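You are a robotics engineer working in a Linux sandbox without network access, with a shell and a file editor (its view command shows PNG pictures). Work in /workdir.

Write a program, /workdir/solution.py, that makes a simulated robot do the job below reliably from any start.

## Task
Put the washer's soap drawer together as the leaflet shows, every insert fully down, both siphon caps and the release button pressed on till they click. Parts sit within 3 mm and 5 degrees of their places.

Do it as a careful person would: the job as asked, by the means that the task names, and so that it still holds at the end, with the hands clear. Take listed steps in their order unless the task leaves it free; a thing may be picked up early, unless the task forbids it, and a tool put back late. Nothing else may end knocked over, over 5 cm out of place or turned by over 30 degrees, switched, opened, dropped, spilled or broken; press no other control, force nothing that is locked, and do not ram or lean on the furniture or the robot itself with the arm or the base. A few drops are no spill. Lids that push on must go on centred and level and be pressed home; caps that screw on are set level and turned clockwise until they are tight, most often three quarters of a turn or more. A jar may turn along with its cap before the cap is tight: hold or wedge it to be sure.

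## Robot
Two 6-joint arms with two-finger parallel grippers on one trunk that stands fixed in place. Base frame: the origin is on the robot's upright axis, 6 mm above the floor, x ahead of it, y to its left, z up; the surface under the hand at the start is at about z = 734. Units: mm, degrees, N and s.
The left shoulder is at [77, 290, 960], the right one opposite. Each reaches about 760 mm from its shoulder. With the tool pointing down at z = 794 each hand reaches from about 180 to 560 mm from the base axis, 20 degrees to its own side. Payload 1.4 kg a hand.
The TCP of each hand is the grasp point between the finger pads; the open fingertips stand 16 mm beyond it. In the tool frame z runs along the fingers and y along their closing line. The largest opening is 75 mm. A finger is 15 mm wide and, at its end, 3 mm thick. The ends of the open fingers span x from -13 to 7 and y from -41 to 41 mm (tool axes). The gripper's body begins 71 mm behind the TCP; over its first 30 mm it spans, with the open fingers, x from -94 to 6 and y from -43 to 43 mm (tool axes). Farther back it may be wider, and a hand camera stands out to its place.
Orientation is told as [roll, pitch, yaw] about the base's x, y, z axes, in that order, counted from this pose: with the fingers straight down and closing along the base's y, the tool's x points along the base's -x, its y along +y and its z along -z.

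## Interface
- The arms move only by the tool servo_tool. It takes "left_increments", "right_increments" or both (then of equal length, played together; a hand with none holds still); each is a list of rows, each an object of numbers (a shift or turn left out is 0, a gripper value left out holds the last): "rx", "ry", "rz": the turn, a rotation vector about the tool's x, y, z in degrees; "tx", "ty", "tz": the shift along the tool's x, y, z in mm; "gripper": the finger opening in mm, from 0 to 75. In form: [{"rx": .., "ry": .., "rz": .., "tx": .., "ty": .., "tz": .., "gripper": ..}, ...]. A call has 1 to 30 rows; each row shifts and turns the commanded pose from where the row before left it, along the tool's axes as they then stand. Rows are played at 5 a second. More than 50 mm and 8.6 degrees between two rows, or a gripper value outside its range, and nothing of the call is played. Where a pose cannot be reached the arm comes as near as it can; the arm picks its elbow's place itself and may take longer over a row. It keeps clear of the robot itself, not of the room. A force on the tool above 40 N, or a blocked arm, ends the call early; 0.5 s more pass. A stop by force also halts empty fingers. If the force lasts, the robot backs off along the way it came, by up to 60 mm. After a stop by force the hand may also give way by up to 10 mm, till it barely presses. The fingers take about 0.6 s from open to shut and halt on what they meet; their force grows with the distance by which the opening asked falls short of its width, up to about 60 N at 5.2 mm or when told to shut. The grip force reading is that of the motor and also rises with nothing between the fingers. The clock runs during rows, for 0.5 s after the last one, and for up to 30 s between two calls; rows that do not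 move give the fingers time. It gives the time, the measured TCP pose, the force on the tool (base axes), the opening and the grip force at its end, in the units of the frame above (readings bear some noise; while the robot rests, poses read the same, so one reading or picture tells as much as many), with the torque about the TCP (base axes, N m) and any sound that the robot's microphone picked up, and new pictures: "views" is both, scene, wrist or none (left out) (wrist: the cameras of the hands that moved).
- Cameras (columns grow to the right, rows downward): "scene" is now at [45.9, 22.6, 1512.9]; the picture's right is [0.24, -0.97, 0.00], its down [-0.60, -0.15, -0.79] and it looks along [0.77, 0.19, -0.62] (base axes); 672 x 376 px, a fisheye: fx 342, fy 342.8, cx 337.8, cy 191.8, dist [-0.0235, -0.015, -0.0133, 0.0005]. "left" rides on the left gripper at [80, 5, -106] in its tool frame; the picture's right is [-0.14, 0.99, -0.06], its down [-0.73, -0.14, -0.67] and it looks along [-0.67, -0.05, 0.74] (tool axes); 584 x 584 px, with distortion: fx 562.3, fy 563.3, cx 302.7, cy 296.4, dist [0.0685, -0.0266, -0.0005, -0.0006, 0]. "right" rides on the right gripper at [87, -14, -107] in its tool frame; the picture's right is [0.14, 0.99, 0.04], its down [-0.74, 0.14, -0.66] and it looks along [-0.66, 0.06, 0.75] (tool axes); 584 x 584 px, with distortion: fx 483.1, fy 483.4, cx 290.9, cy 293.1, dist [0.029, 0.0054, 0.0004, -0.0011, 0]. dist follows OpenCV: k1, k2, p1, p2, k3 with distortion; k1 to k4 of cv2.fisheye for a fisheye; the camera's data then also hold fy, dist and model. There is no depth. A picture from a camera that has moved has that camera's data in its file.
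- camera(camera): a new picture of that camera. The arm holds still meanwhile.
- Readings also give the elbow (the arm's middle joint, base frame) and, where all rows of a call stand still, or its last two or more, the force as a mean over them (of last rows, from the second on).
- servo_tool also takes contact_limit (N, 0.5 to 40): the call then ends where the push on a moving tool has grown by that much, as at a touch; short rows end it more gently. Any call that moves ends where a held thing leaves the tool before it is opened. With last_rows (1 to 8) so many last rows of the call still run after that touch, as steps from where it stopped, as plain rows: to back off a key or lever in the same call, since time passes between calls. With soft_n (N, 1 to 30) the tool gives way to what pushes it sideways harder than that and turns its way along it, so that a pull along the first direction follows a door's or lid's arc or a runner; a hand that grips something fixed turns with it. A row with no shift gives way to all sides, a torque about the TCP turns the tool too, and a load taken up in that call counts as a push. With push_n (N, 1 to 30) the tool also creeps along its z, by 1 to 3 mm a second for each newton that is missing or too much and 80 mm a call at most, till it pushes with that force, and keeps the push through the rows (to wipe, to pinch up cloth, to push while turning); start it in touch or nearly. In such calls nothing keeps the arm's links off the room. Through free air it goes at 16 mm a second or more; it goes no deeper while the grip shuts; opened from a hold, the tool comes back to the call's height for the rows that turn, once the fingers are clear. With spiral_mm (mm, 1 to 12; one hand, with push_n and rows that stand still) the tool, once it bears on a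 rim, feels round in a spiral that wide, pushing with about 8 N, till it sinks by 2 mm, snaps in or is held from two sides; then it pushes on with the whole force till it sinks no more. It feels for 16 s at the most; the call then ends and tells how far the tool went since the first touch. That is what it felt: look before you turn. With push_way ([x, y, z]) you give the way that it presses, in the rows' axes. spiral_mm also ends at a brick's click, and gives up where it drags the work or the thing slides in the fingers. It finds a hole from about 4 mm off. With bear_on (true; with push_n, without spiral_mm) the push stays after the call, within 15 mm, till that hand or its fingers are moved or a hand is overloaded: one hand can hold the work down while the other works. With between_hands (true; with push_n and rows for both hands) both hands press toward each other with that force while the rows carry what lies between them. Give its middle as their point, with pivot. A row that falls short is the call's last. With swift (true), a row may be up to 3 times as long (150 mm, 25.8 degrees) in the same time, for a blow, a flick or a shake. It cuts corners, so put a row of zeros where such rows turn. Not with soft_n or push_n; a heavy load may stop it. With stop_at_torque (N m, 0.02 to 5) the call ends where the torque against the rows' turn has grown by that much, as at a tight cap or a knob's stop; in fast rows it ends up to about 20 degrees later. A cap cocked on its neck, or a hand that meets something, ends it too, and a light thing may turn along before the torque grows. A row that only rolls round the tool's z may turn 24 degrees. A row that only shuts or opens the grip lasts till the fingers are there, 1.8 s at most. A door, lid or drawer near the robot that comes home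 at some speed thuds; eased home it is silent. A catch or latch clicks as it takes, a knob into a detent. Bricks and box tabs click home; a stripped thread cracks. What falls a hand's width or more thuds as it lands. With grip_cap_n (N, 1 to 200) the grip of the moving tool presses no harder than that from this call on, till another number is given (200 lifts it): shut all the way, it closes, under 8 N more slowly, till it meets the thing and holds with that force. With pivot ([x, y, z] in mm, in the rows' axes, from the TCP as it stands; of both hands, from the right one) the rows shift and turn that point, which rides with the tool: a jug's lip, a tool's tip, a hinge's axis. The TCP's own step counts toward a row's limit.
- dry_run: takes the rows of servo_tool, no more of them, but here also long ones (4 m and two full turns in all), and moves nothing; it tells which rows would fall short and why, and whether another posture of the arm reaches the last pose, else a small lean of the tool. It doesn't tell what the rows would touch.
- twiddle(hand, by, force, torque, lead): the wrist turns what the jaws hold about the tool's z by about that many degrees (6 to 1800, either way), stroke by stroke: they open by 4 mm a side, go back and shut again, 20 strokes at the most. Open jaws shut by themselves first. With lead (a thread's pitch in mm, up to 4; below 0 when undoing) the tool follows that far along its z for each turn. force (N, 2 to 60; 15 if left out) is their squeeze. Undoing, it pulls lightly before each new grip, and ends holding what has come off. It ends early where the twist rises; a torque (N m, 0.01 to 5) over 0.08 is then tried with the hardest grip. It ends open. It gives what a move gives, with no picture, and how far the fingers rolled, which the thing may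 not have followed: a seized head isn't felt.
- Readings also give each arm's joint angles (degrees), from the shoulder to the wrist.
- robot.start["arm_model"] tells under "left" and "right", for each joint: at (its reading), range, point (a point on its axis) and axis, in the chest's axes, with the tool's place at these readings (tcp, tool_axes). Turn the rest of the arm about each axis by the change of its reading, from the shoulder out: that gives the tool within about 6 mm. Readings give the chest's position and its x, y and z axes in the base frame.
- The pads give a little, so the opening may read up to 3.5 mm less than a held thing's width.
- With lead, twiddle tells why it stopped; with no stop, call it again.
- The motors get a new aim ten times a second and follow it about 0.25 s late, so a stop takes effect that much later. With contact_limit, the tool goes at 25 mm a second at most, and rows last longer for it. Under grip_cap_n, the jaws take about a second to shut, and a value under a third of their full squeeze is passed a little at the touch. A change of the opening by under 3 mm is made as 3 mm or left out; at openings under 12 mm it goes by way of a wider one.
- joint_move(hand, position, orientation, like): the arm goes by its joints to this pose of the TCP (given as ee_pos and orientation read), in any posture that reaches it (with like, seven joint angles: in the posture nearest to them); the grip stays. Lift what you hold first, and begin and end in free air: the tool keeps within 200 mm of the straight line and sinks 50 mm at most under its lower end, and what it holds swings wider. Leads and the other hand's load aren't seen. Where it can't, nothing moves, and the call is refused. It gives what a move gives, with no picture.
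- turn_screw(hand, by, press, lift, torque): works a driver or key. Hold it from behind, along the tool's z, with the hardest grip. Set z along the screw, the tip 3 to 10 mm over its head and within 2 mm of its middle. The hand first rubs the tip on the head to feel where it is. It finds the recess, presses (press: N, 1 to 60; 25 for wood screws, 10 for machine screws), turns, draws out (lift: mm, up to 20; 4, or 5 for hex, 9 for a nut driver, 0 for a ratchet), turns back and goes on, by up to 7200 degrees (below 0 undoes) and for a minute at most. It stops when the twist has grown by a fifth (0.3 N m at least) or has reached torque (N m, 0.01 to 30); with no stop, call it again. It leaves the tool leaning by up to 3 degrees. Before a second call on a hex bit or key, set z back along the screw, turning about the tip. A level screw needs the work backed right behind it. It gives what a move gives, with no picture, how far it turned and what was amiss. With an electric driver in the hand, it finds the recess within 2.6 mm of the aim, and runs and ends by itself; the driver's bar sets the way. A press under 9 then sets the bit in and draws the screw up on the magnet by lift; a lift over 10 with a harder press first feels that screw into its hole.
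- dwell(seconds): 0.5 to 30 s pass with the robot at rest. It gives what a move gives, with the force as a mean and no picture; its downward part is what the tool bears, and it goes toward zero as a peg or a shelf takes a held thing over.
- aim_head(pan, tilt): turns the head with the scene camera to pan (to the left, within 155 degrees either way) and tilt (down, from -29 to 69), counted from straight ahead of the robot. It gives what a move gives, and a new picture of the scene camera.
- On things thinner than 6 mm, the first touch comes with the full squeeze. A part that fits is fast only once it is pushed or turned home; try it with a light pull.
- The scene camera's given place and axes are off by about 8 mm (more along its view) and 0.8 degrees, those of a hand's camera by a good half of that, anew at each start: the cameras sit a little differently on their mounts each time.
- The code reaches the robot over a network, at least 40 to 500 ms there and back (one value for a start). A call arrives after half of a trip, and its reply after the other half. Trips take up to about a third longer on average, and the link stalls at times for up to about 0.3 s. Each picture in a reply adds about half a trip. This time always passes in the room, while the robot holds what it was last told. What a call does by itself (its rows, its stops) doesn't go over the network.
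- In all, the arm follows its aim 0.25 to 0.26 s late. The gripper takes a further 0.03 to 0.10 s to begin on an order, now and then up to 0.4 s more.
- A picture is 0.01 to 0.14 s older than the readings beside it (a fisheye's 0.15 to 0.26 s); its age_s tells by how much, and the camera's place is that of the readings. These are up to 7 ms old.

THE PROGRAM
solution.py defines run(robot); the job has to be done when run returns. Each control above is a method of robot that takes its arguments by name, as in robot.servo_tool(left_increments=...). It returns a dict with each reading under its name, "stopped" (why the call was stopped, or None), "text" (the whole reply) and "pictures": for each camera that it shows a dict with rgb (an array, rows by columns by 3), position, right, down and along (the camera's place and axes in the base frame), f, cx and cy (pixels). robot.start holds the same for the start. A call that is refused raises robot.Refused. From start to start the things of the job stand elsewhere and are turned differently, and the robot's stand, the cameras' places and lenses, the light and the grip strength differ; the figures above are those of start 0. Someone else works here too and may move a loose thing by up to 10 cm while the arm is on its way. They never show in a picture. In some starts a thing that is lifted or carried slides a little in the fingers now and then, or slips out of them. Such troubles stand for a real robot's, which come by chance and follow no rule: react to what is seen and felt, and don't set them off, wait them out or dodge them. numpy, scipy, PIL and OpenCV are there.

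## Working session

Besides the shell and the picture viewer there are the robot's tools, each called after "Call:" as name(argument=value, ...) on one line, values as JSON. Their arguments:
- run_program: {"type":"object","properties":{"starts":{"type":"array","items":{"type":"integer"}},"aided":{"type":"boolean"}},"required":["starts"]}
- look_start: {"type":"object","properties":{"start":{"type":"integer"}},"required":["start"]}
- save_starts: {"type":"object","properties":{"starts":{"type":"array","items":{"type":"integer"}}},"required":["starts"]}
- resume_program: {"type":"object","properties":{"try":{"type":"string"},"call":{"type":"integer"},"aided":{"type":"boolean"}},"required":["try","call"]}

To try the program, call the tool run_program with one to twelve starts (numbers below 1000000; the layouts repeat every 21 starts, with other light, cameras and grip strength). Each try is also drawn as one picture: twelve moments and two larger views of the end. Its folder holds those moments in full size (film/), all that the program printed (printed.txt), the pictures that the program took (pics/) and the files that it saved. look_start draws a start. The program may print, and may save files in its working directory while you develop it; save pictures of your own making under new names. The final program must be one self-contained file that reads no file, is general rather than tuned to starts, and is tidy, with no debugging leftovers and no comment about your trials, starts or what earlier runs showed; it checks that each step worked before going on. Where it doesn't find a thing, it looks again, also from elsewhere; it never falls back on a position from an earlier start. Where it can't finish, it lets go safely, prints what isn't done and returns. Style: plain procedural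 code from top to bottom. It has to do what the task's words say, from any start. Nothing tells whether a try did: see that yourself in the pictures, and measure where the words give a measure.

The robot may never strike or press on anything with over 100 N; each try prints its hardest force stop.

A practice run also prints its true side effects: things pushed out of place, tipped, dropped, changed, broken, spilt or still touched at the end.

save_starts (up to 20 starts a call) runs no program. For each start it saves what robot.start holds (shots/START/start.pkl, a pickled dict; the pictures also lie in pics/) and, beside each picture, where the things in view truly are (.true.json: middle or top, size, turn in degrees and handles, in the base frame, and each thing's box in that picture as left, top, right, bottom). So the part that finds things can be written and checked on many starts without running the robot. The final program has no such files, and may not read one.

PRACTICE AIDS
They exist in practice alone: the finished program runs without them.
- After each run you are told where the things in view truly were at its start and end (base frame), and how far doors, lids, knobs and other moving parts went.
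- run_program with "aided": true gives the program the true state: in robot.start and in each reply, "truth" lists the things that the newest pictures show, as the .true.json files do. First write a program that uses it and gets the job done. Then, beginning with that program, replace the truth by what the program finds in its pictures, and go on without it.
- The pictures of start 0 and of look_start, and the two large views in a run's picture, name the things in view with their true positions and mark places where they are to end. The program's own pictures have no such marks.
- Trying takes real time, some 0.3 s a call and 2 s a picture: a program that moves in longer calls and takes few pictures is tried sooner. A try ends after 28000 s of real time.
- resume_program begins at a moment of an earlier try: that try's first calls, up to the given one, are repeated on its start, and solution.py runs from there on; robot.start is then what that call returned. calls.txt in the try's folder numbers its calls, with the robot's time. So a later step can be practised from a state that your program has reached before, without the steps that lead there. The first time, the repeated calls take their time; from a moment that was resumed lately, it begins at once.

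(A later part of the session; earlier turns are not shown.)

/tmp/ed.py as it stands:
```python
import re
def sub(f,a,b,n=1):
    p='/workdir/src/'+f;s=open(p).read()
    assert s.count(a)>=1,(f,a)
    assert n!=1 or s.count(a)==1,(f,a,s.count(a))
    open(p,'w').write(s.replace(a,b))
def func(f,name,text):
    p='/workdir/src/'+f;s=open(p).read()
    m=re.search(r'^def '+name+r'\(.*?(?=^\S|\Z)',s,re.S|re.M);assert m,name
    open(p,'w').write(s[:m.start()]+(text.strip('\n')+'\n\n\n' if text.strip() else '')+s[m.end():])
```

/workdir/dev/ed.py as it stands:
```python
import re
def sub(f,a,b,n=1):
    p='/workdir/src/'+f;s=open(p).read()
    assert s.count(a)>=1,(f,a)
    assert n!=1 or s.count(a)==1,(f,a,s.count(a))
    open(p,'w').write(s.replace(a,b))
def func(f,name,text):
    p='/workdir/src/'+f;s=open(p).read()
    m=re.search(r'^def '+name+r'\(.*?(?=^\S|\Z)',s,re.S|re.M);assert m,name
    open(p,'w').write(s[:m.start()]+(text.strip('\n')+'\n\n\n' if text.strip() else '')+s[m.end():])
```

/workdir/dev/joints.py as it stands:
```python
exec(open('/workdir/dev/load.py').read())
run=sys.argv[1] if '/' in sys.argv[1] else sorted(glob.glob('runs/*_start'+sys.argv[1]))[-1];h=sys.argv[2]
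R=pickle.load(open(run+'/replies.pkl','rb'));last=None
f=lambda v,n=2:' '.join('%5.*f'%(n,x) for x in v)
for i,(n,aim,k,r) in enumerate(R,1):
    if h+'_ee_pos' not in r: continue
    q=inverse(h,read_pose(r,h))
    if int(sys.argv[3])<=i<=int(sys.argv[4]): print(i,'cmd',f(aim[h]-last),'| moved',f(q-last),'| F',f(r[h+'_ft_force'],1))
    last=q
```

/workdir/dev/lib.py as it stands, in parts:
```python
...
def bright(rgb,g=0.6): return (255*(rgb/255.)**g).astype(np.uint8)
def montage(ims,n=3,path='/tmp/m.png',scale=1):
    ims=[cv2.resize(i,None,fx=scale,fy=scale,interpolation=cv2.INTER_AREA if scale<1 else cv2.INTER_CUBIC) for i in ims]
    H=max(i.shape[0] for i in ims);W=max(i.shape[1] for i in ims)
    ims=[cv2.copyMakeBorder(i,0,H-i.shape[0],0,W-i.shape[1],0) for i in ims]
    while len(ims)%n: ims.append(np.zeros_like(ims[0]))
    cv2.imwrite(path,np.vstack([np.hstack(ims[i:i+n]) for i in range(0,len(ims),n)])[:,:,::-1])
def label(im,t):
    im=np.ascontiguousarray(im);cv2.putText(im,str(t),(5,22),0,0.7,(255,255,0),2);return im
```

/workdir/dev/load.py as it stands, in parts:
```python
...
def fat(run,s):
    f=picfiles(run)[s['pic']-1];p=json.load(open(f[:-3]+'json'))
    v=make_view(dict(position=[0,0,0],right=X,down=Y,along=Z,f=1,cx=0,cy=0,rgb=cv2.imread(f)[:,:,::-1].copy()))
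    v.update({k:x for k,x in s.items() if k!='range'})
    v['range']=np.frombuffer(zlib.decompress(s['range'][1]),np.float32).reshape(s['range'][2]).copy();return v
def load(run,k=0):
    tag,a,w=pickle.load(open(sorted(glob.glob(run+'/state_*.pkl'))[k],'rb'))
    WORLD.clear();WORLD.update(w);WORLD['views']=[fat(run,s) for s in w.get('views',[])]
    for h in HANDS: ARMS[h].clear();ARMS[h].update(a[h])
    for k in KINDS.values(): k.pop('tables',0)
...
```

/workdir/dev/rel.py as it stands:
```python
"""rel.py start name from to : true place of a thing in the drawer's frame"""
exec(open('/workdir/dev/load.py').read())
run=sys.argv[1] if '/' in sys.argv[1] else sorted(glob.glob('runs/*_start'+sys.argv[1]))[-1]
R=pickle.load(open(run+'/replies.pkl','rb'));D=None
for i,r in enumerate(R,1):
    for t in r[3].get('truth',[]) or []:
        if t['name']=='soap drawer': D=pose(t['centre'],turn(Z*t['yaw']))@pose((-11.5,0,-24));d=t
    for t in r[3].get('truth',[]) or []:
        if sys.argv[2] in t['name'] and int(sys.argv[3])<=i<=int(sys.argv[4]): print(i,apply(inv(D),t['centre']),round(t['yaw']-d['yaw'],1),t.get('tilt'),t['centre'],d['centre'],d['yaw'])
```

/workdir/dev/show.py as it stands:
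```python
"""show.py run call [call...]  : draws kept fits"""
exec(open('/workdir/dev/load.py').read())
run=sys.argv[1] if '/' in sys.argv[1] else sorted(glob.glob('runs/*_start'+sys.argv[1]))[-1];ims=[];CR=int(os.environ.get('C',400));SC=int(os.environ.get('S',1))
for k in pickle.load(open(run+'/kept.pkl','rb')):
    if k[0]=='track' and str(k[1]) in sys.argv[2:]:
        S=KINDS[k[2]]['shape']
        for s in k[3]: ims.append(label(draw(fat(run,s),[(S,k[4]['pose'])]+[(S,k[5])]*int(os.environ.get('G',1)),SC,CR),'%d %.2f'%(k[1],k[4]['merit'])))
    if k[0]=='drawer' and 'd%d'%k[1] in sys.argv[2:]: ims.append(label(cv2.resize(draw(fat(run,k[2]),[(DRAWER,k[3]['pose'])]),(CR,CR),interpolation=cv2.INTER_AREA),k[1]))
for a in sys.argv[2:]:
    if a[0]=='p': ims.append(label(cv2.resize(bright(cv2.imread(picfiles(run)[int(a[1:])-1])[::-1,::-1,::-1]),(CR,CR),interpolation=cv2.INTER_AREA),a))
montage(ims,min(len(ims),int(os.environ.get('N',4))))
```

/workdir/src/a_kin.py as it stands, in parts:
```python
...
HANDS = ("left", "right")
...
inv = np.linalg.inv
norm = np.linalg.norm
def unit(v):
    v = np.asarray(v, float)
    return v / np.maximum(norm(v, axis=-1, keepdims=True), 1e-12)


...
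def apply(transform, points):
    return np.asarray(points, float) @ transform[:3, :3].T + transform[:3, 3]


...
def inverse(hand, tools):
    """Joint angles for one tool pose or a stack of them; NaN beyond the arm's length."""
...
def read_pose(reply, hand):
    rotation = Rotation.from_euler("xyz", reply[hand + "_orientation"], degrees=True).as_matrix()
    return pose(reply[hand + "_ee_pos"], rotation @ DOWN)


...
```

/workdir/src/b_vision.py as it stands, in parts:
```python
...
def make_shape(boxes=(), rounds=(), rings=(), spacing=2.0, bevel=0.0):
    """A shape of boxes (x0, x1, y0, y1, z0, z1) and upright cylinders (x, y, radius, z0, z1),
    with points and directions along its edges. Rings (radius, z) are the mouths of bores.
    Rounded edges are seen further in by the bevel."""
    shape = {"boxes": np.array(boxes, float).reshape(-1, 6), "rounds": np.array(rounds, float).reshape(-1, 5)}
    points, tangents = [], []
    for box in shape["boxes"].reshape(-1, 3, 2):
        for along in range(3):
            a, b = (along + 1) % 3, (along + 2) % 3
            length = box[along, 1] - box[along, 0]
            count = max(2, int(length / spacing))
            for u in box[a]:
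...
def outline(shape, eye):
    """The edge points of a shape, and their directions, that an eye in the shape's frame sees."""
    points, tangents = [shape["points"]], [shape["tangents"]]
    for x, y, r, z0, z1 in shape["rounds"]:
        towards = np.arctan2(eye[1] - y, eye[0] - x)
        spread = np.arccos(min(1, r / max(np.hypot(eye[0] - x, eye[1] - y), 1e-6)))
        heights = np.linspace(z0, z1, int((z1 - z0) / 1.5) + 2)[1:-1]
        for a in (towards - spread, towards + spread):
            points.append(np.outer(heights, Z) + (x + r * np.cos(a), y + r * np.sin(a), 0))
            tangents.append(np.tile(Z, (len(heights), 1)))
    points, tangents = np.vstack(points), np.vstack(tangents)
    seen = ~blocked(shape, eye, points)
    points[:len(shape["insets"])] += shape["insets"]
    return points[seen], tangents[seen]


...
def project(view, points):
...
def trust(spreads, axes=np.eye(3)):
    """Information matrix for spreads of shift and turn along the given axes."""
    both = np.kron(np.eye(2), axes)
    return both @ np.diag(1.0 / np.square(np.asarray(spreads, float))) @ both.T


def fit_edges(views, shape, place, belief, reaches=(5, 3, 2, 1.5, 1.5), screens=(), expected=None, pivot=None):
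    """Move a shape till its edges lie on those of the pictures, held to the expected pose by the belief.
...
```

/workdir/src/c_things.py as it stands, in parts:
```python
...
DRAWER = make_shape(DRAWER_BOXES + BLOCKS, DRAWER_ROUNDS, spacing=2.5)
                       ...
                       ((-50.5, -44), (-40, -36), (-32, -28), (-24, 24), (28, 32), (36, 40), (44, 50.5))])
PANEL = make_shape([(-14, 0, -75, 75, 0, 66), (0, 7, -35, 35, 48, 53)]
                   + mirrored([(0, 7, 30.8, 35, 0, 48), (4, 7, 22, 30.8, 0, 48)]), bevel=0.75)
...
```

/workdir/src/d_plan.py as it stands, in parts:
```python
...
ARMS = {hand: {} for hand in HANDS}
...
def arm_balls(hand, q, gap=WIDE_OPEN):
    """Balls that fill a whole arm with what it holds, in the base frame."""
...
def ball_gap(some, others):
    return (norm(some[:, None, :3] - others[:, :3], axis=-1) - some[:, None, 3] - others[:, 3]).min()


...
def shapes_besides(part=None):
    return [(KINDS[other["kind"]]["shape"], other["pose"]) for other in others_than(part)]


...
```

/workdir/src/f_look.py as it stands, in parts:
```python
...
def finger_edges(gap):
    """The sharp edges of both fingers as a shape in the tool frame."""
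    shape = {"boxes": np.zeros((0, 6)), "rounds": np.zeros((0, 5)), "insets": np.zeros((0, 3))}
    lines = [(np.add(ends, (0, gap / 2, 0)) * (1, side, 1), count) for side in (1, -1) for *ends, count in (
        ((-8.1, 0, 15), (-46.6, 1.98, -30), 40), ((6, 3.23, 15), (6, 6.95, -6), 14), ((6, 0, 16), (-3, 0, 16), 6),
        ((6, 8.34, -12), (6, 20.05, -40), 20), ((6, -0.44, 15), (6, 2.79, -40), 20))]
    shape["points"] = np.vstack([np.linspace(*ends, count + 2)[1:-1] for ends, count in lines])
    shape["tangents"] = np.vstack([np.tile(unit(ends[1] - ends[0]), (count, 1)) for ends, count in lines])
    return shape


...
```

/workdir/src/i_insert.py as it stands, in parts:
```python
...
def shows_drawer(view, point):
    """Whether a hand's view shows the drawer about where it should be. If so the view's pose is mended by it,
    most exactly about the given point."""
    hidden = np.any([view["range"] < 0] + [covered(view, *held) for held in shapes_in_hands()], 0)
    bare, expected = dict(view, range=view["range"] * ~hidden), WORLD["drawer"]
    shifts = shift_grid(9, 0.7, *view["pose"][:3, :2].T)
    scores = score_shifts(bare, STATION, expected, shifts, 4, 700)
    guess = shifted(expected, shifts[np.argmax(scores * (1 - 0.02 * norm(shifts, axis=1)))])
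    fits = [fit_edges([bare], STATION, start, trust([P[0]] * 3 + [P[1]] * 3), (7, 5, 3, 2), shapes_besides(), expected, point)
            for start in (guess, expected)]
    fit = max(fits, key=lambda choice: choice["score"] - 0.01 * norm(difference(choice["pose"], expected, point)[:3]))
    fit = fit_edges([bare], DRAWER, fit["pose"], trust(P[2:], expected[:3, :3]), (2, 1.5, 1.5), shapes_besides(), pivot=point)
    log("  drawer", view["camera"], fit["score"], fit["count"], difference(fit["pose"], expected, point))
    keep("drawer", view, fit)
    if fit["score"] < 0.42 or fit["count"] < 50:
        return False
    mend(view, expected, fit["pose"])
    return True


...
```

```bash
cd /workdir && cat > /tmp/r.py <<'EOF'
exec(open('/workdir/dev/load.py').read())
ims=[]
for run,calls in (('runs/018_start7',(31,65,81,87,492)),('runs/018_start0',None),('runs/018_start1',None),('runs/018_start4',None),('runs/018_start8',None)):
    n=0
    for k in pickle.load(open(run+'/kept.pkl','rb')):
        if k[0]=='track' and k[2]=='panel' and (k[1] in calls if calls else n<2):
            for s in k[3]:
                v=fat(run,s);T=k[4]['pose'];f=unit(apply(inv(T),v['pose'][:3,3])-(0,0,33))[0]
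                if abs(f)>0.35:
                    a,b=np.meshgrid(np.arange(160*3)/3-80,71-np.arange(76*3)/3)
                    P=np.stack([a*0+(-14 if f<0 else 0),a,b],-1)
                    im=bright(cv2.remap(v['rgb'],project(v,apply(T,P)).astype(np.float32),None,cv2.INTER_CUBIC)).copy()
                    im[3::30,::3]=(255,0,0);im[::3,::30]=(255,0,0)
                    ims.append(label(im,'%s %d %.2f'%(run[-1],k[1],f)));n+=1
montage(ims,3)
EOF
python /tmp/r.py
```

```text
(no output)
```

View /tmp/m.png

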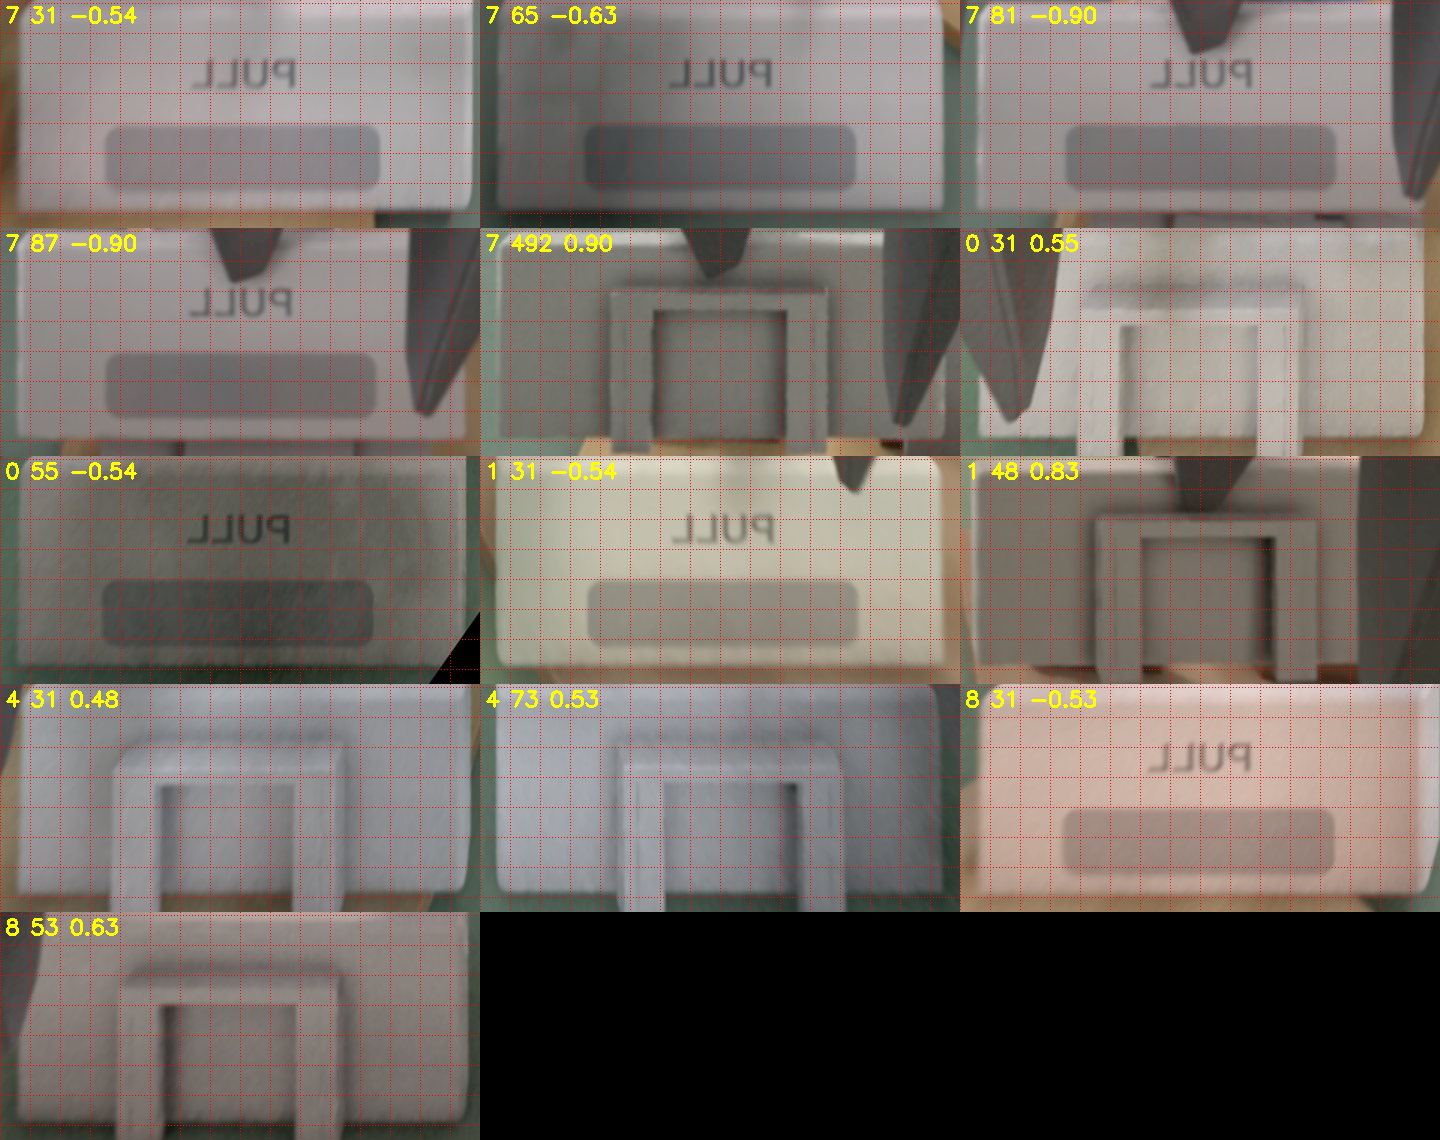

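```bash
cd /workdir && awk -F/ '$1>=28 && $1<=100' runs/018_start4/log.txt | grep -vE "drawer (left|right)|land|push" | cut -c1-170;  python dev/rel.py 4 panel 72 92; python dev/joints.py 4 left 73 90 | cut -c1-200
```

```text
28/13 tour right (220, 0) 0.65 1978 [-0.8 -2.3 -3.1 -0.3  0.3 -0.1]
29/13   registered 0.69 1658 [ 0.5  0.3  0.1 -0.1  0.1  0.1]
29/13   registered 0.7 1586 [ 0.4 -0.4 -0.2 -0.1  0.1  0.1]
29/13   registered 0.62 1488 [-0.4  0.2  0.1  0.  -0.   0. ]
29/13   registered 0.68 755 [-0.6 -0.5  0.2  0.1 -0.  -0.1]
29/13   registered 0.57 599 [ 0.3 -0.2 -0.2  0.1 -0.  -0.2]
29/13   registered 0.68 1577 [ 0.4 -1.2 -0.1 -0.  -0.  -0.1]
29/13   registered 0.68 1819 [ 0.1  0.8 -0.1  0.2  0.2 -0.2]
29/13   registered 0.66 1171 [ 0.  -0.8  0.8  0.   0.  -0.1]
29/13   registered 0.65 1171 [-0.7  1.  -0.7 -0.1 -0.1  0.2]
29/13   registered 0.77 250 [-0.  -0.6  0.5 -0.1  0.  -0. ]
29/13   registered 0.66 457 [-0.3  1.2  0.2  0.  -0.1  0.3]
29/13   registered 0.65 1978 [-0.4 -0.7 -0.7  0.   0.1 -0.1]
29/13    spot grille [ 490.  -285.   749.7] [10 12  9] 0.77 0.77
29/13    spot strainer [ 400.  -375.   749.7] [11  0 10] 0.67 0.67
29/13    spot gate [585.  150.  749.7] [5 3 4] 0.7 0.7
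29/13    spot panel [495.  240.  749.7] [3 4 5] 0.67 0.67
29/13    spot divider [490.  205.  749.7] [5 4 7] 0.78 0.78
29/13    spot cap [670.  200.  749.7] [3 4 7] 0.73 0.73
29/13    end 1 0.82 0.23
29/13    end 1 0.81 0.27
29/13    end 1 0.89 0.23
29/13    spot cap [ 635.  -225.   737.7] [10  9 12] 0.71 0.71
29/13    end 1 0.6 0.34
29/13    end 1 0.51 0.33
29/13    end 1 0.68 0.24
29/13    end 1 0.63 0.14
29/13    spot button [ 345.  -320.   737.7] [12 11  0] 0.65 0.65
29/13 checkpoint front panel
31/14   registered 0.62 621 [ 0.2 -1.2 -0.6 -0.1  0.1 -0.3]
31/14 inspect panel 0.6 [-1.   0.1  0.7 -0.8 -0.1  0.2]
31/14 PLAN front panel panel left 9.03 False 23.0 [-5, -5] [503.7 251.9 750.3] [313.9  13.5 737.7]
33/15   registered 0.63 359 [-0.7  0.6  0.3  0.1 -0.   0.2]
33/15 take panel 0.66 222 [-2.7 -1.   3.9  0.5  0.2  0.1]
46/15 gripped 13.2 [-0.3  0.7  0.  -0.7  0.4  0.2]
48/15 lift [ 0.   0.6 -3.6]
51/16   registered 0.7 300 [-1.  -0.7  0.2 -0.4  0.1  0.1]
51/16 in hand 1 0.71 169 [-0.5 -0.  -1.5  0.9  2.1 -0. ]
67/16 down [-2.   3.3  4.8  1.9  3.2 -0.1] [-1.7  4.1  4.9]
71/16 checkpoint front panel
73/17   registered 0.73 822 [-1.3 -0.8 -0.   0.1  0.1 -0.3]
73/17 inspect panel 0.67 [ 2.9  4.  -0.2 -0.6 -0.8  0.2]
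73/17 PLAN front panel panel left 2.99 True 23.0 [-15, -15] [310.7  23.1 737.5] [501.   76.8 750.5]
75/18   registered 0.66 233 [ 0.  -0.2 -0.5 -0.  -0.2  0. ]
75/18 take panel 0.77 223 [ 2.7  4.7  5.5  0.3  0.3 -0.2]
86/18 gripped 0.0 [ 0.5  0.2  1.5  1.3  0.9 -0.2]
88/18 TROUBLE the fingers missed the panel
88/18 checkpoint front panel
90/19   registered 0.72 809 [2.2 1.8 0.4 0.1 0.1 0.2]
90/19    spot panel [305.   35.  737.7] [0] 0.61 0.61
90/19 inspect panel 0.61 [ -16.3    6.7  -11.  -110.6   56.4 -125.2]
92/20   registered 0.65 788 [-0.1 -0.4 -0.2  0.1  0.1 -0.1]
92/20 inspect divider 0.68 [-0.5  0.1  0.1 -0.2 -0.   0.3]
92/20 PLAN front panel divider left 10.02 False 29.0 [-5, -5] [490.8 202.2 750.1] [380.  300.  737.7]
94/21   registered 0.65 280 [-0.1 -0.2 -0.1  0.  -0.  -0.1]
94/21 take divider 0.79 236 [-0.  -0.6  0.9 -0.4  0.  -0.9]
98/21 gripped 2.0 [-0.2  0.3 -2.8 -0.7  0.1  0. ]
100/21 lift [ 0.3 -0.3 -2.2]
72 [ -35.1 -178.8   21. ] 249.0 0 [311.0, 30.0, 771.0] [484.0, -35.0, 774.0] -96.0
73 [ -35.1 -178.8   21. ] 249.0 0 [311.0, 30.0, 771.0] [484.0, -35.0, 774.0] -96.0
74 [ -35.1 -178.8   21. ] 249.0 0 [311.0, 30.0, 771.0] [484.0, -35.0, 774.0] -96.0
75 [ -35.1 -178.8   21. ] 249.0 0 [311.0, 30.0, 771.0] [484.0, -35.0, 774.0] -96.0
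76 [ -35.1 -178.8   21. ] 249.0 0 [311.0, 30.0, 771.0] [484.0, -35.0, 774.0] -96.0
77 [ -35.1 -178.8   21. ] 249.0 0 [311.0, 30.0, 771.0] [484.0, -35.0, 774.0] -96.0
78 [ -30.7 -172.4   23. ] 248.0 13 [317.0, 25.0, 773.0] [484.0, -35.0, 774.0] -96.0
79 [ -29.8 -171.3   23. ] 248.0 16 [318.0, 24.0, 773.0] [484.0, -35.0, 774.0] -96.0
80 [ -29.  -169.2   23. ] 248.0 18 [320.0, 23.0, 773.0] [484.0, -35.0, 774.0] -96.0
81 [ -28.1 -168.1   23. ] 249.0 23 [321.0, 22.0, 773.0] [484.0, -35.0, 774.0] -96.0
82 [ -28.7 -172.1   22. ] 250.0 26 [317.0, 23.0, 772.0] [484.0, -35.0, 774.0] -96.0
83 [ -31.2 -177.4    0. ] 254.0 87 [312.0, 26.0, 750.0] [484.0, -35.0, 774.0] -96.0
84 [ -31.1 -178.4   -1. ] 74.0 90 [311.0, 26.0, 749.0] [484.0, -35.0, 774.0] -96.0
85 [ -31.1 -178.4   -1. ] 74.0 90 [311.0, 26.0, 749.0] [484.0, -35.0, 774.0] -96.0
86 [ -31.1 -178.4   -1. ] 74.0 90 [311.0, 26.0, 749.0] [484.0, -35.0, 774.0] -96.0
87 [ -31.1 -178.4   -1. ] 74.0 90 [311.0, 26.0, 749.0] [484.0, -35.0, 774.0] -96.0
88 [ -31.1 -178.4   -1. ] 74.0 90 [311.0, 26.0, 749.0] [484.0, -35.0, 774.0] -96.0
89 [ -31.1 -178.4   -1. ] 74.0 90 [311.0, 26.0, 749.0] [484.0, -35.0, 774.0] -96.0
90 [ -31.1 -178.4   -1. ] 74.0 90 [311.0, 26.0, 749.0] [484.0, -35.0, 774.0] -96.0
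91 [ -31.1 -178.4   -1. ] 74.0 90 [311.0, 26.0, 749.0] [484.0, -35.0, 774.0] -96.0
92 [ -31.1 -178.4   -1. ] 74.0 90 [311.0, 26.0, 749.0] [484.0, -35.0, 774.0] -96.0
74 cmd -1.06 14.24 -7.51 -0.42 -11.36 -59.29 | moved -0.86 13.28 -8.02  0.23 -11.00 -59.06 | F   0.3   0.1   1.6
76 cmd -0.03 -0.16 -0.26 -0.92  1.30 -1.28 | moved  0.04  0.09 -0.17 -0.41  0.70 -0.49 | F   0.1  -1.4   0.3
77 cmd -0.03 -0.16 -0.26  0.70 -0.58 -0.03 | moved -0.01 -0.08  0.14  0.00 -0.12 -0.01 | F   0.2  -0.7  -0.4
78 cmd  0.55  3.56  3.38 -5.43 -1.41 -1.12 | moved  0.39  1.72  1.99 -5.54 -0.17 -0.67 | F   1.2   0.0   4.0
79 cmd -0.03  1.87 -0.26 -0.09  0.09 -0.03 | moved -0.02  0.49 -0.63 -0.08  0.37  0.06 | F  -1.8   2.7   3.4
80 cmd -0.03  1.87 -0.26 -0.09  0.09 -0.03 | moved -0.10  0.35 -0.26 -0.55  0.24  0.10 | F  -1.8   1.7   1.4
81 cmd -0.03  1.87 -0.26 -0.09  0.09 -0.03 | moved  0.02  0.75 -0.76 -0.12  0.25  0.01 | F  -2.6   1.5   1.6
82 cmd -0.03 -0.16 -0.26  2.42 -1.84 -0.03 | moved -0.01 -0.08 -0.02  0.98 -0.88 -0.07 | F   0.1   0.2  -0.1
83 cmd -0.03 -0.16 -0.26  2.82 -1.33 -0.03 | moved -0.02  0.02 -0.05  2.59 -0.65 -0.07 | F  -1.5   0.5  -0.5
84 cmd -0.03 -0.16 -0.26  1.20  0.87 -0.03 | moved  0.11  0.01 -0.01  0.66  0.12 -0.05 | F   0.1   0.5  -1.2
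85 cmd -0.03 -0.16 -0.26 -0.09  0.09 -0.03 | moved -0.02 -0.00  0.00 -0.01  0.00  0.02 | F   0.5   0.7  -0.1
86 cmd -0.01 -0.16 -0.26 -0.08  0.09 -0.05 | moved  0.03  0.02 -0.02  0.02 -0.00 -0.03 | F   0.8   0.6  -0.3
87 cmd -0.03 -0.16 -0.26 -0.09  0.09 -0.03 | moved  0.01 -0.01  0.02 -0.01 -0.00 -0.01 | F   0.3   0.2  -1.6
88 cmd -0.03 -6.25 -6.77 10.37  0.09 -0.03 | moved  0.04 -4.80 -6.35 10.33 -0.06 -0.06 | F  -0.2   0.0  -2.0
89 cmd  0.69 -13.12 15.56 -9.55 12.03 60.09 | moved  0.50 -11.87 14.89 -8.99 11.44 59.37 | F   2.3  -2.6  -0.5
```

```bash
cd /workdir && C=560 N=3 python dev/show.py 4 73 75 76 77 && echo ok
```

```text
ok
```

View /tmp/m.png

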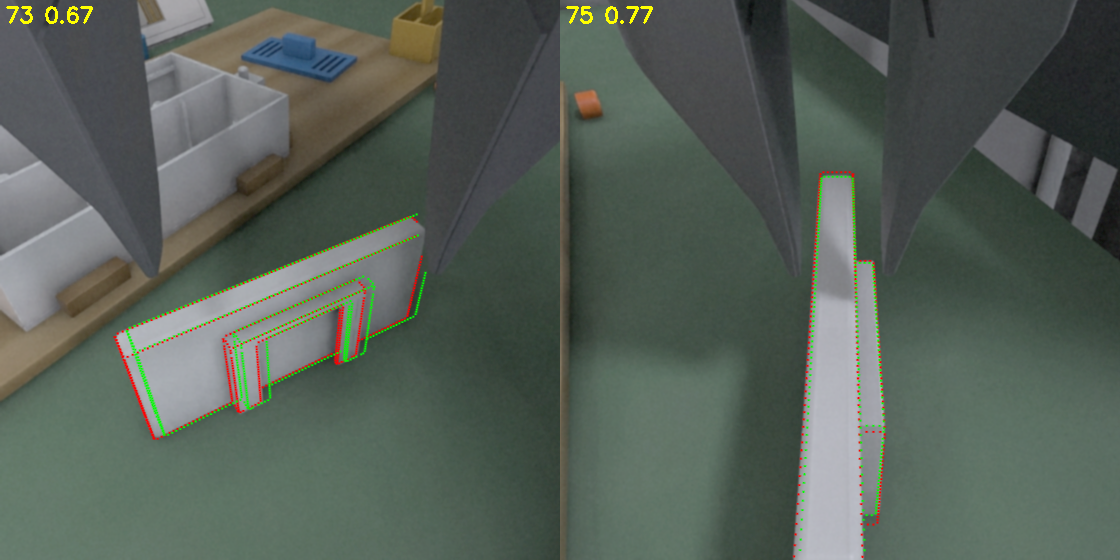

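```bash
cd /workdir && cat dev/joints.py; cat > /tmp/j.py <<'EOF'
exec(open('/workdir/dev/load.py').read())
out=[]
for run in glob.glob('runs/01[5678]*'):
    R=pickle.load(open(run+'/replies.pkl','rb'));last={}
    for name,aims,kw,r in R:
        for h in HANDS:
            if h+'_ee_pos' not in r: continue
            T=read_pose(r,h);q=inverse(h,T)
            if h in last and name=='servo_tool' and h+'_increments' in kw:
                c=aims[h]-last[h][0]
                if 1.5<c[1]<3.3 and np.abs(c[[0,2,3,4,5]]).max()<0.45: out.append((c[1],(q-last[h][0])[1],T[2,3]-last[h][1],r[h+'_ft_force'][2]))
            last[h]=q,T[2,3]
o=np.array(out);print(len(o))
for lo,hi in ((-20,-6),(-6,-4),(-4,-3),(-3,-2),(-2,-1.2),(-1.2,-.6),(-.6,-.2),(-.2,5)):
    for a,b in ((-9,.25),(.25,9)):
        m=o[(o[:,2]>lo)&(o[:,2]<=hi)&(o[:,1]>a)&(o[:,1]<=b)]
        if len(m): print('dz',lo,hi,'moved' if a>0 else 'stuck',len(m),'Fz',np.percentile(m[:,3],[0,10,50,90,100]))
EOF
python /tmp/j.py
```

```text
exec(open('/workdir/dev/load.py').read())
run=sys.argv[1] if '/' in sys.argv[1] else sorted(glob.glob('runs/*_start'+sys.argv[1]))[-1];h=sys.argv[2]
R=pickle.load(open(run+'/replies.pkl','rb'));last=None
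f=lambda v,n=2:' '.join('%5.*f'%(n,x) for x in v)
for i,(n,aim,k,r) in enumerate(R,1):
    if h+'_ee_pos' not in r: continue
    q=inverse(h,read_pose(r,h))
    if int(sys.argv[3])<=i<=int(sys.argv[4]): print(i,'cmd',f(aim[h]-last),'| moved',f(q-last),'| F',f(r[h+'_ft_force'],1))
    last=q
957
dz -20 -6 stuck 1 Fz [1.1 1.1 1.1 1.1 1.1]
dz -20 -6 moved 95 Fz [-2.7 -1.2 -0.1  1.2  2.5]
dz -6 -4 stuck 3 Fz [-0.6 -0.6 -0.4  1.2  1.6]
dz -6 -4 moved 48 Fz [-1.3 -0.5  0.9  2.   2.6]
dz -4 -3 stuck 1 Fz [1.2 1.2 1.2 1.2 1.2]
dz -4 -3 moved 18 Fz [-0.3  0.2  1.1  2.2  3.7]
dz -3 -2 stuck 14 Fz [0.7 0.9 1.4 1.9 2.1]
dz -3 -2 moved 9 Fz [0.1 0.3 1.  2.  2.5]
dz -2 -1.2 stuck 13 Fz [-0.2  0.5  1.5  2.4  2.7]
dz -2 -1.2 moved 4 Fz [1.6 1.8 2.5 4.5 5.2]
dz -1.2 -0.6 stuck 28 Fz [0.6 1.9 2.8 4.9 5.2]
dz -1.2 -0.6 moved 5 Fz [1.4 2.  2.9 4.1 4.3]
dz -0.6 -0.2 stuck 142 Fz [ 0.5  2.3  4.   7.1 10.8]
dz -0.6 -0.2 moved 36 Fz [2.9 3.5 4.6 5.8 8.9]
dz -0.2 5 stuck 487 Fz [ 0.7  2.7  4.7  7.4 11.4]
dz -0.2 5 moved 51 Fz [0.7 2.6 4.7 8.1 9.9]
```

```bash
cd /workdir && cat > /tmp/j.py <<'EOF'
exec(open('/workdir/dev/load.py').read())
for run in sorted(glob.glob('runs/01[5678]*')):
    if not glob.glob(run+'/state*'): continue
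    tag,a,w=pickle.load(open(sorted(glob.glob(run+'/state_*.pkl'))[0],'rb'))
    for h in HANDS: ARMS[h].update(a[h])
    R=pickle.load(open(run+'/replies.pkl','rb'));n=0;least=(999,0)
    for i,(name,aims,kw,r) in enumerate(R,1):
        if 'left_ee_pos' not in r or 'right_ee_pos' not in r: continue
        bad='out of reach' in r['text']
        if not bad and i%2: continue
        B=[arm_balls(h,inverse(h,read_pose(r,h)),r[h+'_finger_gap']) for h in HANDS];g=ball_gap(*B)
        if bad:
            n+=1
            if n<4:
                d=norm(B[0][:,None,:3]-B[1][:,:3],axis=-1)-B[0][:,None,3]-B[1][:,3];ij=np.unravel_index(d.argmin(),d.shape)
                print(run,i,kw,round(g),ij,r['left_ee_pos'],r['right_ee_pos'],[l[:330] for l in r['text'].splitlines() if 'reach' in l])
        elif n==0: least=min(least,(round(g),i))
    print(run,'least',least,n)
EOF
python /tmp/j.py
```

```text
runs/015_start0 58 ['left_increments'] 297 (np.int64(72), np.int64(77)) [299.8, 4.7, 849.1] [271.3, -449.1, 980.8] ["left hand out of reach, approached as far as the arm can: row 18 (row 18: the arm would meet the robot's body; short by 13.0 mm and 0.0 degrees)"]
runs/015_start0 60 ['left_increments'] 275 (np.int64(72), np.int64(77)) [286.4, 25.2, 1008.2] [271.3, -449.1, 980.8] ['left hand out of reach, approached as far as the arm can: row 14 (row 14: joint 4 at its end (1 is at the shoulder); short by 4.0 mm and 4.0 degrees)']
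runs/015_start0 62 ['left_increments'] 274 (np.int64(72), np.int64(77)) [285.5, 25.3, 1008.5] [271.3, -449.1, 980.8] ['left hand out of reach, approached as far as the arm can: row 1 (row 1: joint 4 at its end (1 is at the shoulder); short by 22.0 mm and 5.0 degrees)']
runs/015_start0 least (305, 56) 37
runs/015_start1 345 ['right_increments'] 497 (np.int64(77), np.int64(74)) [265.2, 453.7, 987.9] [296.8, -198.5, 797.0] ["right hand out of reach, approached as far as the arm can: row 12 (row 12: the arm would meet the robot's body; short by 8.0 mm and 1.0 degrees)"]
runs/015_start1 347 ['right_increments'] 498 (np.int64(77), np.int64(74)) [265.2, 453.7, 987.9] [303.8, -199.2, 804.5] ["right hand out of reach, approached as far as the arm can: row 7 (row 7: the arm would meet the robot's body; short by 5.0 mm and 1.0 degrees)"]
runs/015_start1 354 ['right_increments'] 535 (np.int64(77), np.int64(77)) [265.1, 453.7, 987.9] [426.6, -288.1, 1065.9] ['right hand out of reach, approached as far as the arm can: row 1 (row 1: joint 4 at its end (1 is at the shoulder); short by 25.0 mm and 1.0 degrees)']
runs/015_start1 least (46, 94) 19
runs/015_start3 least (25, 550) 0
runs/015_start7 328 ['left_increments'] 499 (np.int64(74), np.int64(77)) [297.2, 180.8, 797.1] [270.5, -448.9, 979.2] ["left hand out of reach, approached as far as the arm can: row 13 (row 13: the arm would meet the robot's body; short by 19.0 mm and 1.0 degrees)"]
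runs/015_start7 330 ['left_increments'] 500 (np.int64(74), np.int64(77)) [298.8, 179.5, 801.3] [270.5, -448.9, 979.2] ["left hand out of reach, approached as far as the arm can: row 1 (row 1: the arm would meet the robot's body; short by 10.0 mm and 1.0 degrees)"]
runs/015_start7 331 ['left_increments'] 500 (np.int64(74), np.int64(77)) [298.1, 179.8, 800.8] [270.5, -448.9, 979.2] ["left hand out of reach, approached as far as the arm can: row 1 (row 1: the arm would meet the robot's body; short by 4.0 mm and 0.0 degrees)"]
runs/015_start7 least (64, 152) 13
runs/017_start0 least (45, 192) 0
runs/017_start1 least (37, 136) 0
runs/017_start2 least (50, 112) 0
runs/017_start3 least (44, 82) 0
runs/018_start0 least (35, 982) 0
runs/018_start1 least (31, 516) 0
runs/018_start4 least (315, 50) 0
runs/018_start7 least (47, 104) 0
runs/018_start8 675 ['left_increments'] 37 (np.int64(68), np.int64(56)) [521.4, -84.4, 871.4] [514.7, -227.7, 909.0] ['left hand out of reach, approached as far as the arm can: row 2 (row 2: the arm would meet the other arm; short by 5.0 mm and 1.0 degrees)']
runs/018_start8 676 ['left_increments'] 37 (np.int64(68), np.int64(56)) [521.4, -84.4, 871.4] [514.7, -227.7, 909.0] ['left hand out of reach, approached as far as the arm can: row 1 (row 1: the arm would meet the other arm; short by 6.0 mm and 1.0 degrees)']
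runs/018_start8 677 ['left_increments'] 37 (np.int64(68), np.int64(56)) [521.3, -84.4, 871.4] [514.7, -227.7, 909.0] ['left hand out of reach, approached as far as the arm can: row 1 (row 1: the arm would meet the other arm; short by 5.0 mm and 1.0 degrees)']
runs/018_start8 least (18, 600) 7
```

```bash
cd /workdir && python - <<'EOF'
exec(open('dev/ed.py').read())
sub('i_insert.py','trust([P[0]] * 3 + [P[1]] * 3)','trust([1] * 3 + [0.2] * 3)')
sub('i_insert.py','''    fit = fit_edges([bare], DRAWER, fit["pose"], trust(P[2:], expected[:3, :3]), (2, 1.5, 1.5), shapes_besides(), pivot=point)
''','''    play_in_blocks = trust([0.4, 0.2, 0.1, 0.05, 0.05, 0.1], expected[:3, :3])
    fit = fit_edges([bare], DRAWER, fit["pose"], play_in_blocks, (2, 1.5, 1.5), shapes_besides(), pivot=point)
''')
sub('b_vision.py','''    points[:len(shape["insets"])] += shape["insets"]
''','''    across = unit(np.cross(shape["points"] - eye, shape["tangents"]))
    square_on = np.abs((unit(shape["insets"]) * across).sum(1, keepdims=True))
    points[:len(across)] += shape["insets"] * np.minimum(np.abs(square_on - 0.7) / 0.3, 1)
''')
sub('b_vision.py','Rounded edges are seen further in by the bevel."""','Rounded edges are seen further in by up to the bevel."""')
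sub('f_look.py','"insets": np.zeros((0, 3))}','"insets": np.zeros(3)}')
sub('c_things.py','PANEL = make_shape([(-14, 0, -75, 75, 0, 66), (0, 7, -35, 35, 48, 53)]','PANEL = make_shape([(-14, 0, -75, 75, 0, 66), (0, 7, -35, 35, 48, 53), (-14.1, -14, -45.7, 45.7, 7.1, 29.9)]')
EOF
export OMP_NUM_THREADS=1; (python dev/aim.py runs/018_start{0,1} runs/017_start2 > /tmp/o1.txt 2>&1 &  python dev/aim.py runs/018_start{7,8} runs/017_start3 > /tmp/o2.txt 2>&1; wait); cat /tmp/o1.txt /tmp/o2.txt | grep -v ALL
```

```text
runs/018_start0 ('panel', 'left') 20 mean [ 0.4 -1.1 -0.7  0.3] sd [0.3 0.5 0.3 0.2] max [1.1 2.  1.  0.7]
runs/018_start0 ('divider', 'left') 7 mean [ 0.4  0.2 -0.1  0.6] sd [0.4 0.4 0.2 0.4] max [1.  0.8 0.6 1. ]
runs/018_start0 ('grille', 'right') 8 mean [ 0.2 -0.1 -0.2  0.1] sd [0.2 0.5 0.3 0.2] max [0.6 0.8 0.6 0.6]
runs/018_start0 ('gate', 'left') 8 mean [ 0.7 -0.1  0.2  0. ] sd [0.2 0.5 0.2 0.3] max [1.  0.8 0.4 0.6]
runs/018_start1 ('panel', 'left') 20 mean [-0.1 -0.3  0.4  0.1] sd [0.5 0.4 0.4 0.3] max [1.2 1.1 1.2 0.6]
runs/018_start1 ('divider', 'left') 6 mean [ 0.1  0.2  0.  -0.2] sd [0.2 0.6 0.3 0.2] max [0.5 1.  0.4 0.6]
runs/018_start1 ('grille', 'right') 8 mean [ 0.3 -0.4  0.4 -0. ] sd [0.3 0.4 0.2 0. ] max [0.7 0.9 0.8 0.1]
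runs/018_start1 ('gate', 'left') 8 mean [ 0.2 -0.1  0.4  0.1] sd [0.3 0.5 0.3 0.2] max [0.6 0.8 0.9 0.5]
runs/018_start1 ('strainer', 'right') 8 mean [-0.5 -0.1 -1.2 -0.1] sd [0.4 0.4 0.3 0.4] max [1.2 0.6 1.6 0.7]
runs/017_start2 ('panel', 'left') 3 mean [-0.2 -1.3 -0.5  0.5] sd [0.2 0.1 0.2 0.3] max [0.5 1.4 0.8 0.9]
runs/017_start2 ('divider', 'left') 3 mean [-0.5 -0.3  0.2  0.1] sd [0.4 0.2 0.2 0.5] max [0.8 0.5 0.4 0.8]
runs/017_start2 ('grille', 'right') 3 mean [-0.7  0.6  0.2  0.3] sd [0.3 0.4 0.2 0.2] max [0.9 1.  0.4 0.6]
runs/017_start2 ('gate', 'left') 5 mean [-0.4  0.4  0.4  0.2] sd [0.1 0.2 0.2 0.3] max [0.5 0.5 0.7 0.7]
runs/017_start2 ('strainer', 'right') 2 mean [ 0.1  0.7 -1.4  0.5] sd [0.1 0.1 0.1 0.1] max [0.2 0.8 1.5 0.5]
runs/018_start7 ('panel', 'right') 20 mean [ 0.2 -1.1  0.1  0.2] sd [0.4 0.5 0.3 0.3] max [1.2 2.2 0.8 0.7]
runs/018_start7 ('panel', 'left') 20 mean [ 2.9 -0.5 -0.1  0.2] sd [3.4 0.4 0.3 0.2] max [7.4 1.3 1.  0.5]
runs/018_start7 ('divider', 'right') 8 mean [ 0.7 -0.2 -0.6  0.2] sd [1.2 0.4 0.5 0.4] max [2.9 1.2 1.6 0.8]
runs/018_start7 ('grille', 'right') 8 mean [-0.4  0.1  0.2  0.2] sd [0.3 0.5 0.2 0.2] max [0.7 0.8 0.5 0.6]
runs/018_start7 ('gate', 'right') 8 mean [-0.1 -0.3 -0.2  0.1] sd [0.3 0.2 0.3 0.3] max [0.5 0.6 0.5 0.6]
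runs/018_start7 ('gate', 'left') 8 mean [-0.2  0.4 -0.3 -0. ] sd [0.4 0.2 0.3 0.3] max [0.8 0.8 0.7 0.6]
runs/018_start7 ('strainer', 'right') 8 mean [-0.3  0.7 -1.2  0.2] sd [0.3 0.2 0.4 0.2] max [0.6 1.  2.  0.5]
runs/018_start8 ('panel', 'right') 20 mean [-0.3 -0.8 -0.2  0.3] sd [0.3 0.5 1.1 0.4] max [0.9 1.4 3.  0.9]
runs/018_start8 ('panel', 'left') 20 mean [ 2.   0.8 -1.2 -0.1] sd [3.7 1.2 0.8 0.4] max [7.4 2.9 2.6 0.9]
runs/017_start3 ('panel', 'left') 4 mean [-0.5  0.6 -0.4  0.1] sd [0.2 1.2 0.1 0.4] max [0.7 1.4 0.5 0.7]
runs/017_start3 ('divider', 'left') 2 mean [-0.1 -0.5  0.2  0.3] sd [0.2 0.2 0.2 0.2] max [0.3 0.7 0.4 0.5]
runs/017_start3 ('grille', 'right') 3 mean [ 0.  -0.3  0.6  0.2] sd [0.2 0.3 0.4 0.4] max [0.2 0.6 0.8 0.8]
runs/017_start3 ('gate', 'left') 2 mean [1.  0.3 0.7 0.6] sd [0.2 0.2 0.1 0.1] max [1.2 0.6 0.8 0.7]
runs/017_start3 ('strainer', 'right') 7 mean [ 0.2  0.5 -0.8  0.4] sd [0.3 0.5 0.3 0.1] max [0.5 1.1 1.1 0.6]
```

```bash
cd /workdir && V=1 K=divider python dev/aim.py runs/018_start7; C=500 N=4 python dev/show.py 7 $(python - <<'EOF'
import pickle
K=pickle.load(open('/workdir/runs/018_start7/kept.pkl','rb'))
print(' '.join('d%d'%c for c in sorted({k[1] for k in K if k[0]=='drawer' and 595<k[1]<705})[:4]))
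EOF
)
```

```text
  drawer right 0.67 163 [-0.4 -1.5 -0.6  0.3 -0.  -0.2]
  drawer left 0.67 1069 [ 0.   0.9 -1.7  0.3  0.1 -0.1]
in hand 2 0.64 317 [ 1.3 -0.1  2.1 -0.  -0.9 -0. ]
runs/018_start7 610 divider True 7 ERR [ 2.9 -0.2 -1.4  0.4]
  drawer right 0.59 273 [ 0.6  0.1  0.3  0.2  0.2 -0.1]
  drawer left 0.67 920 [ 0.1  0.2 -0.   0.   0.  -0. ]
in hand 2 0.62 323 [ 1.1 -0.   2.5 -0.  -0.9 -0. ]
runs/018_start7 613 divider True 3 ERR [ 2.6  0.3 -1.6  0.1]
  drawer right 0.62 317 [-1.3 -1.1 -1.2 -0.1  0.1  0. ]
  drawer left 0.68 821 [ 0.1 -0.  -0.1  0.  -0.  -0. ]
in hand 2 0.66 305 [ 0.7 -0.1  2.3 -0.  -0.8 -0. ]
runs/018_start7 620 divider True 3 ERR [ 0.1 -0.  -0.1 -0.1]
  drawer right 0.63 317 [-0.5 -0.8  0.2  0.   0.1 -0.1]
  drawer left 0.69 832 [ 0.2 -0.   0.1  0.  -0.1  0.1]
in hand 2 0.67 310 [ 0.8 -0.1  1.6 -0.  -0.8 -0. ]
runs/018_start7 627 divider True 3 ERR [ 0.3 -0.1 -0.2 -0.2]
  drawer right 0.64 320 [-0.6  0.4  0.3 -0.   0.  -0. ]
  drawer left 0.7 830 [-0.1 -0.1  0.   0.  -0.  -0. ]
in hand 2 0.67 309 [ 0.9 -0.1  1.7 -0.  -0.7 -0. ]
runs/018_start7 634 divider True 3 ERR [ 0.4 -0.1 -0.2 -0.1]
  drawer right 0.62 236 [-0.1  0.9  1.4 -0.  -0.1  0. ]
  drawer left 0.68 1003 [-1.  -0.6  1.  -0.1  0.  -0.1]
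in hand 2 0.66 307 [ 0.8 -0.2  0.7 -0.  -0.8 -0. ]
runs/018_start7 653 divider True 7 ERR [-0.1 -1.2 -0.2  0.5]
  drawer right 0.62 241 [-0.5 -0.3  0.7  0.  -0.  -0. ]
  drawer left 0.69 985 [-0.1 -0.3  0.   0.  -0.  -0. ]
in hand 2 0.65 308 [ 1.  -0.2  0.5 -0.  -1.  -0. ]
runs/018_start7 657 divider True 3 ERR [ 0.1 -0.4 -0.6  0.8]
  drawer right 0.62 229 [-0.6  0.2 -0.  -0.1 -0.   0.1]
  drawer left 0.67 1043 [-0.3 -0.5 -0.7  0.   0.1 -0.1]
in hand 2 0.67 303 [ 1.5 -0.2 -0.6 -0.  -1.  -0. ]
runs/018_start7 677 divider True 7 ERR [-0.3 -0.2 -0.6  0.6]
runs/018_start7 ('divider', 'right') 8 mean [ 0.7 -0.2 -0.6  0.2] sd [1.2 0.4 0.5 0.4] max [2.9 1.2 1.6 0.8]
ALL divider 8 mean [0.75, -0.22, -0.62, 0.24] sd [1.16, 0.41, 0.54, 0.36]
```

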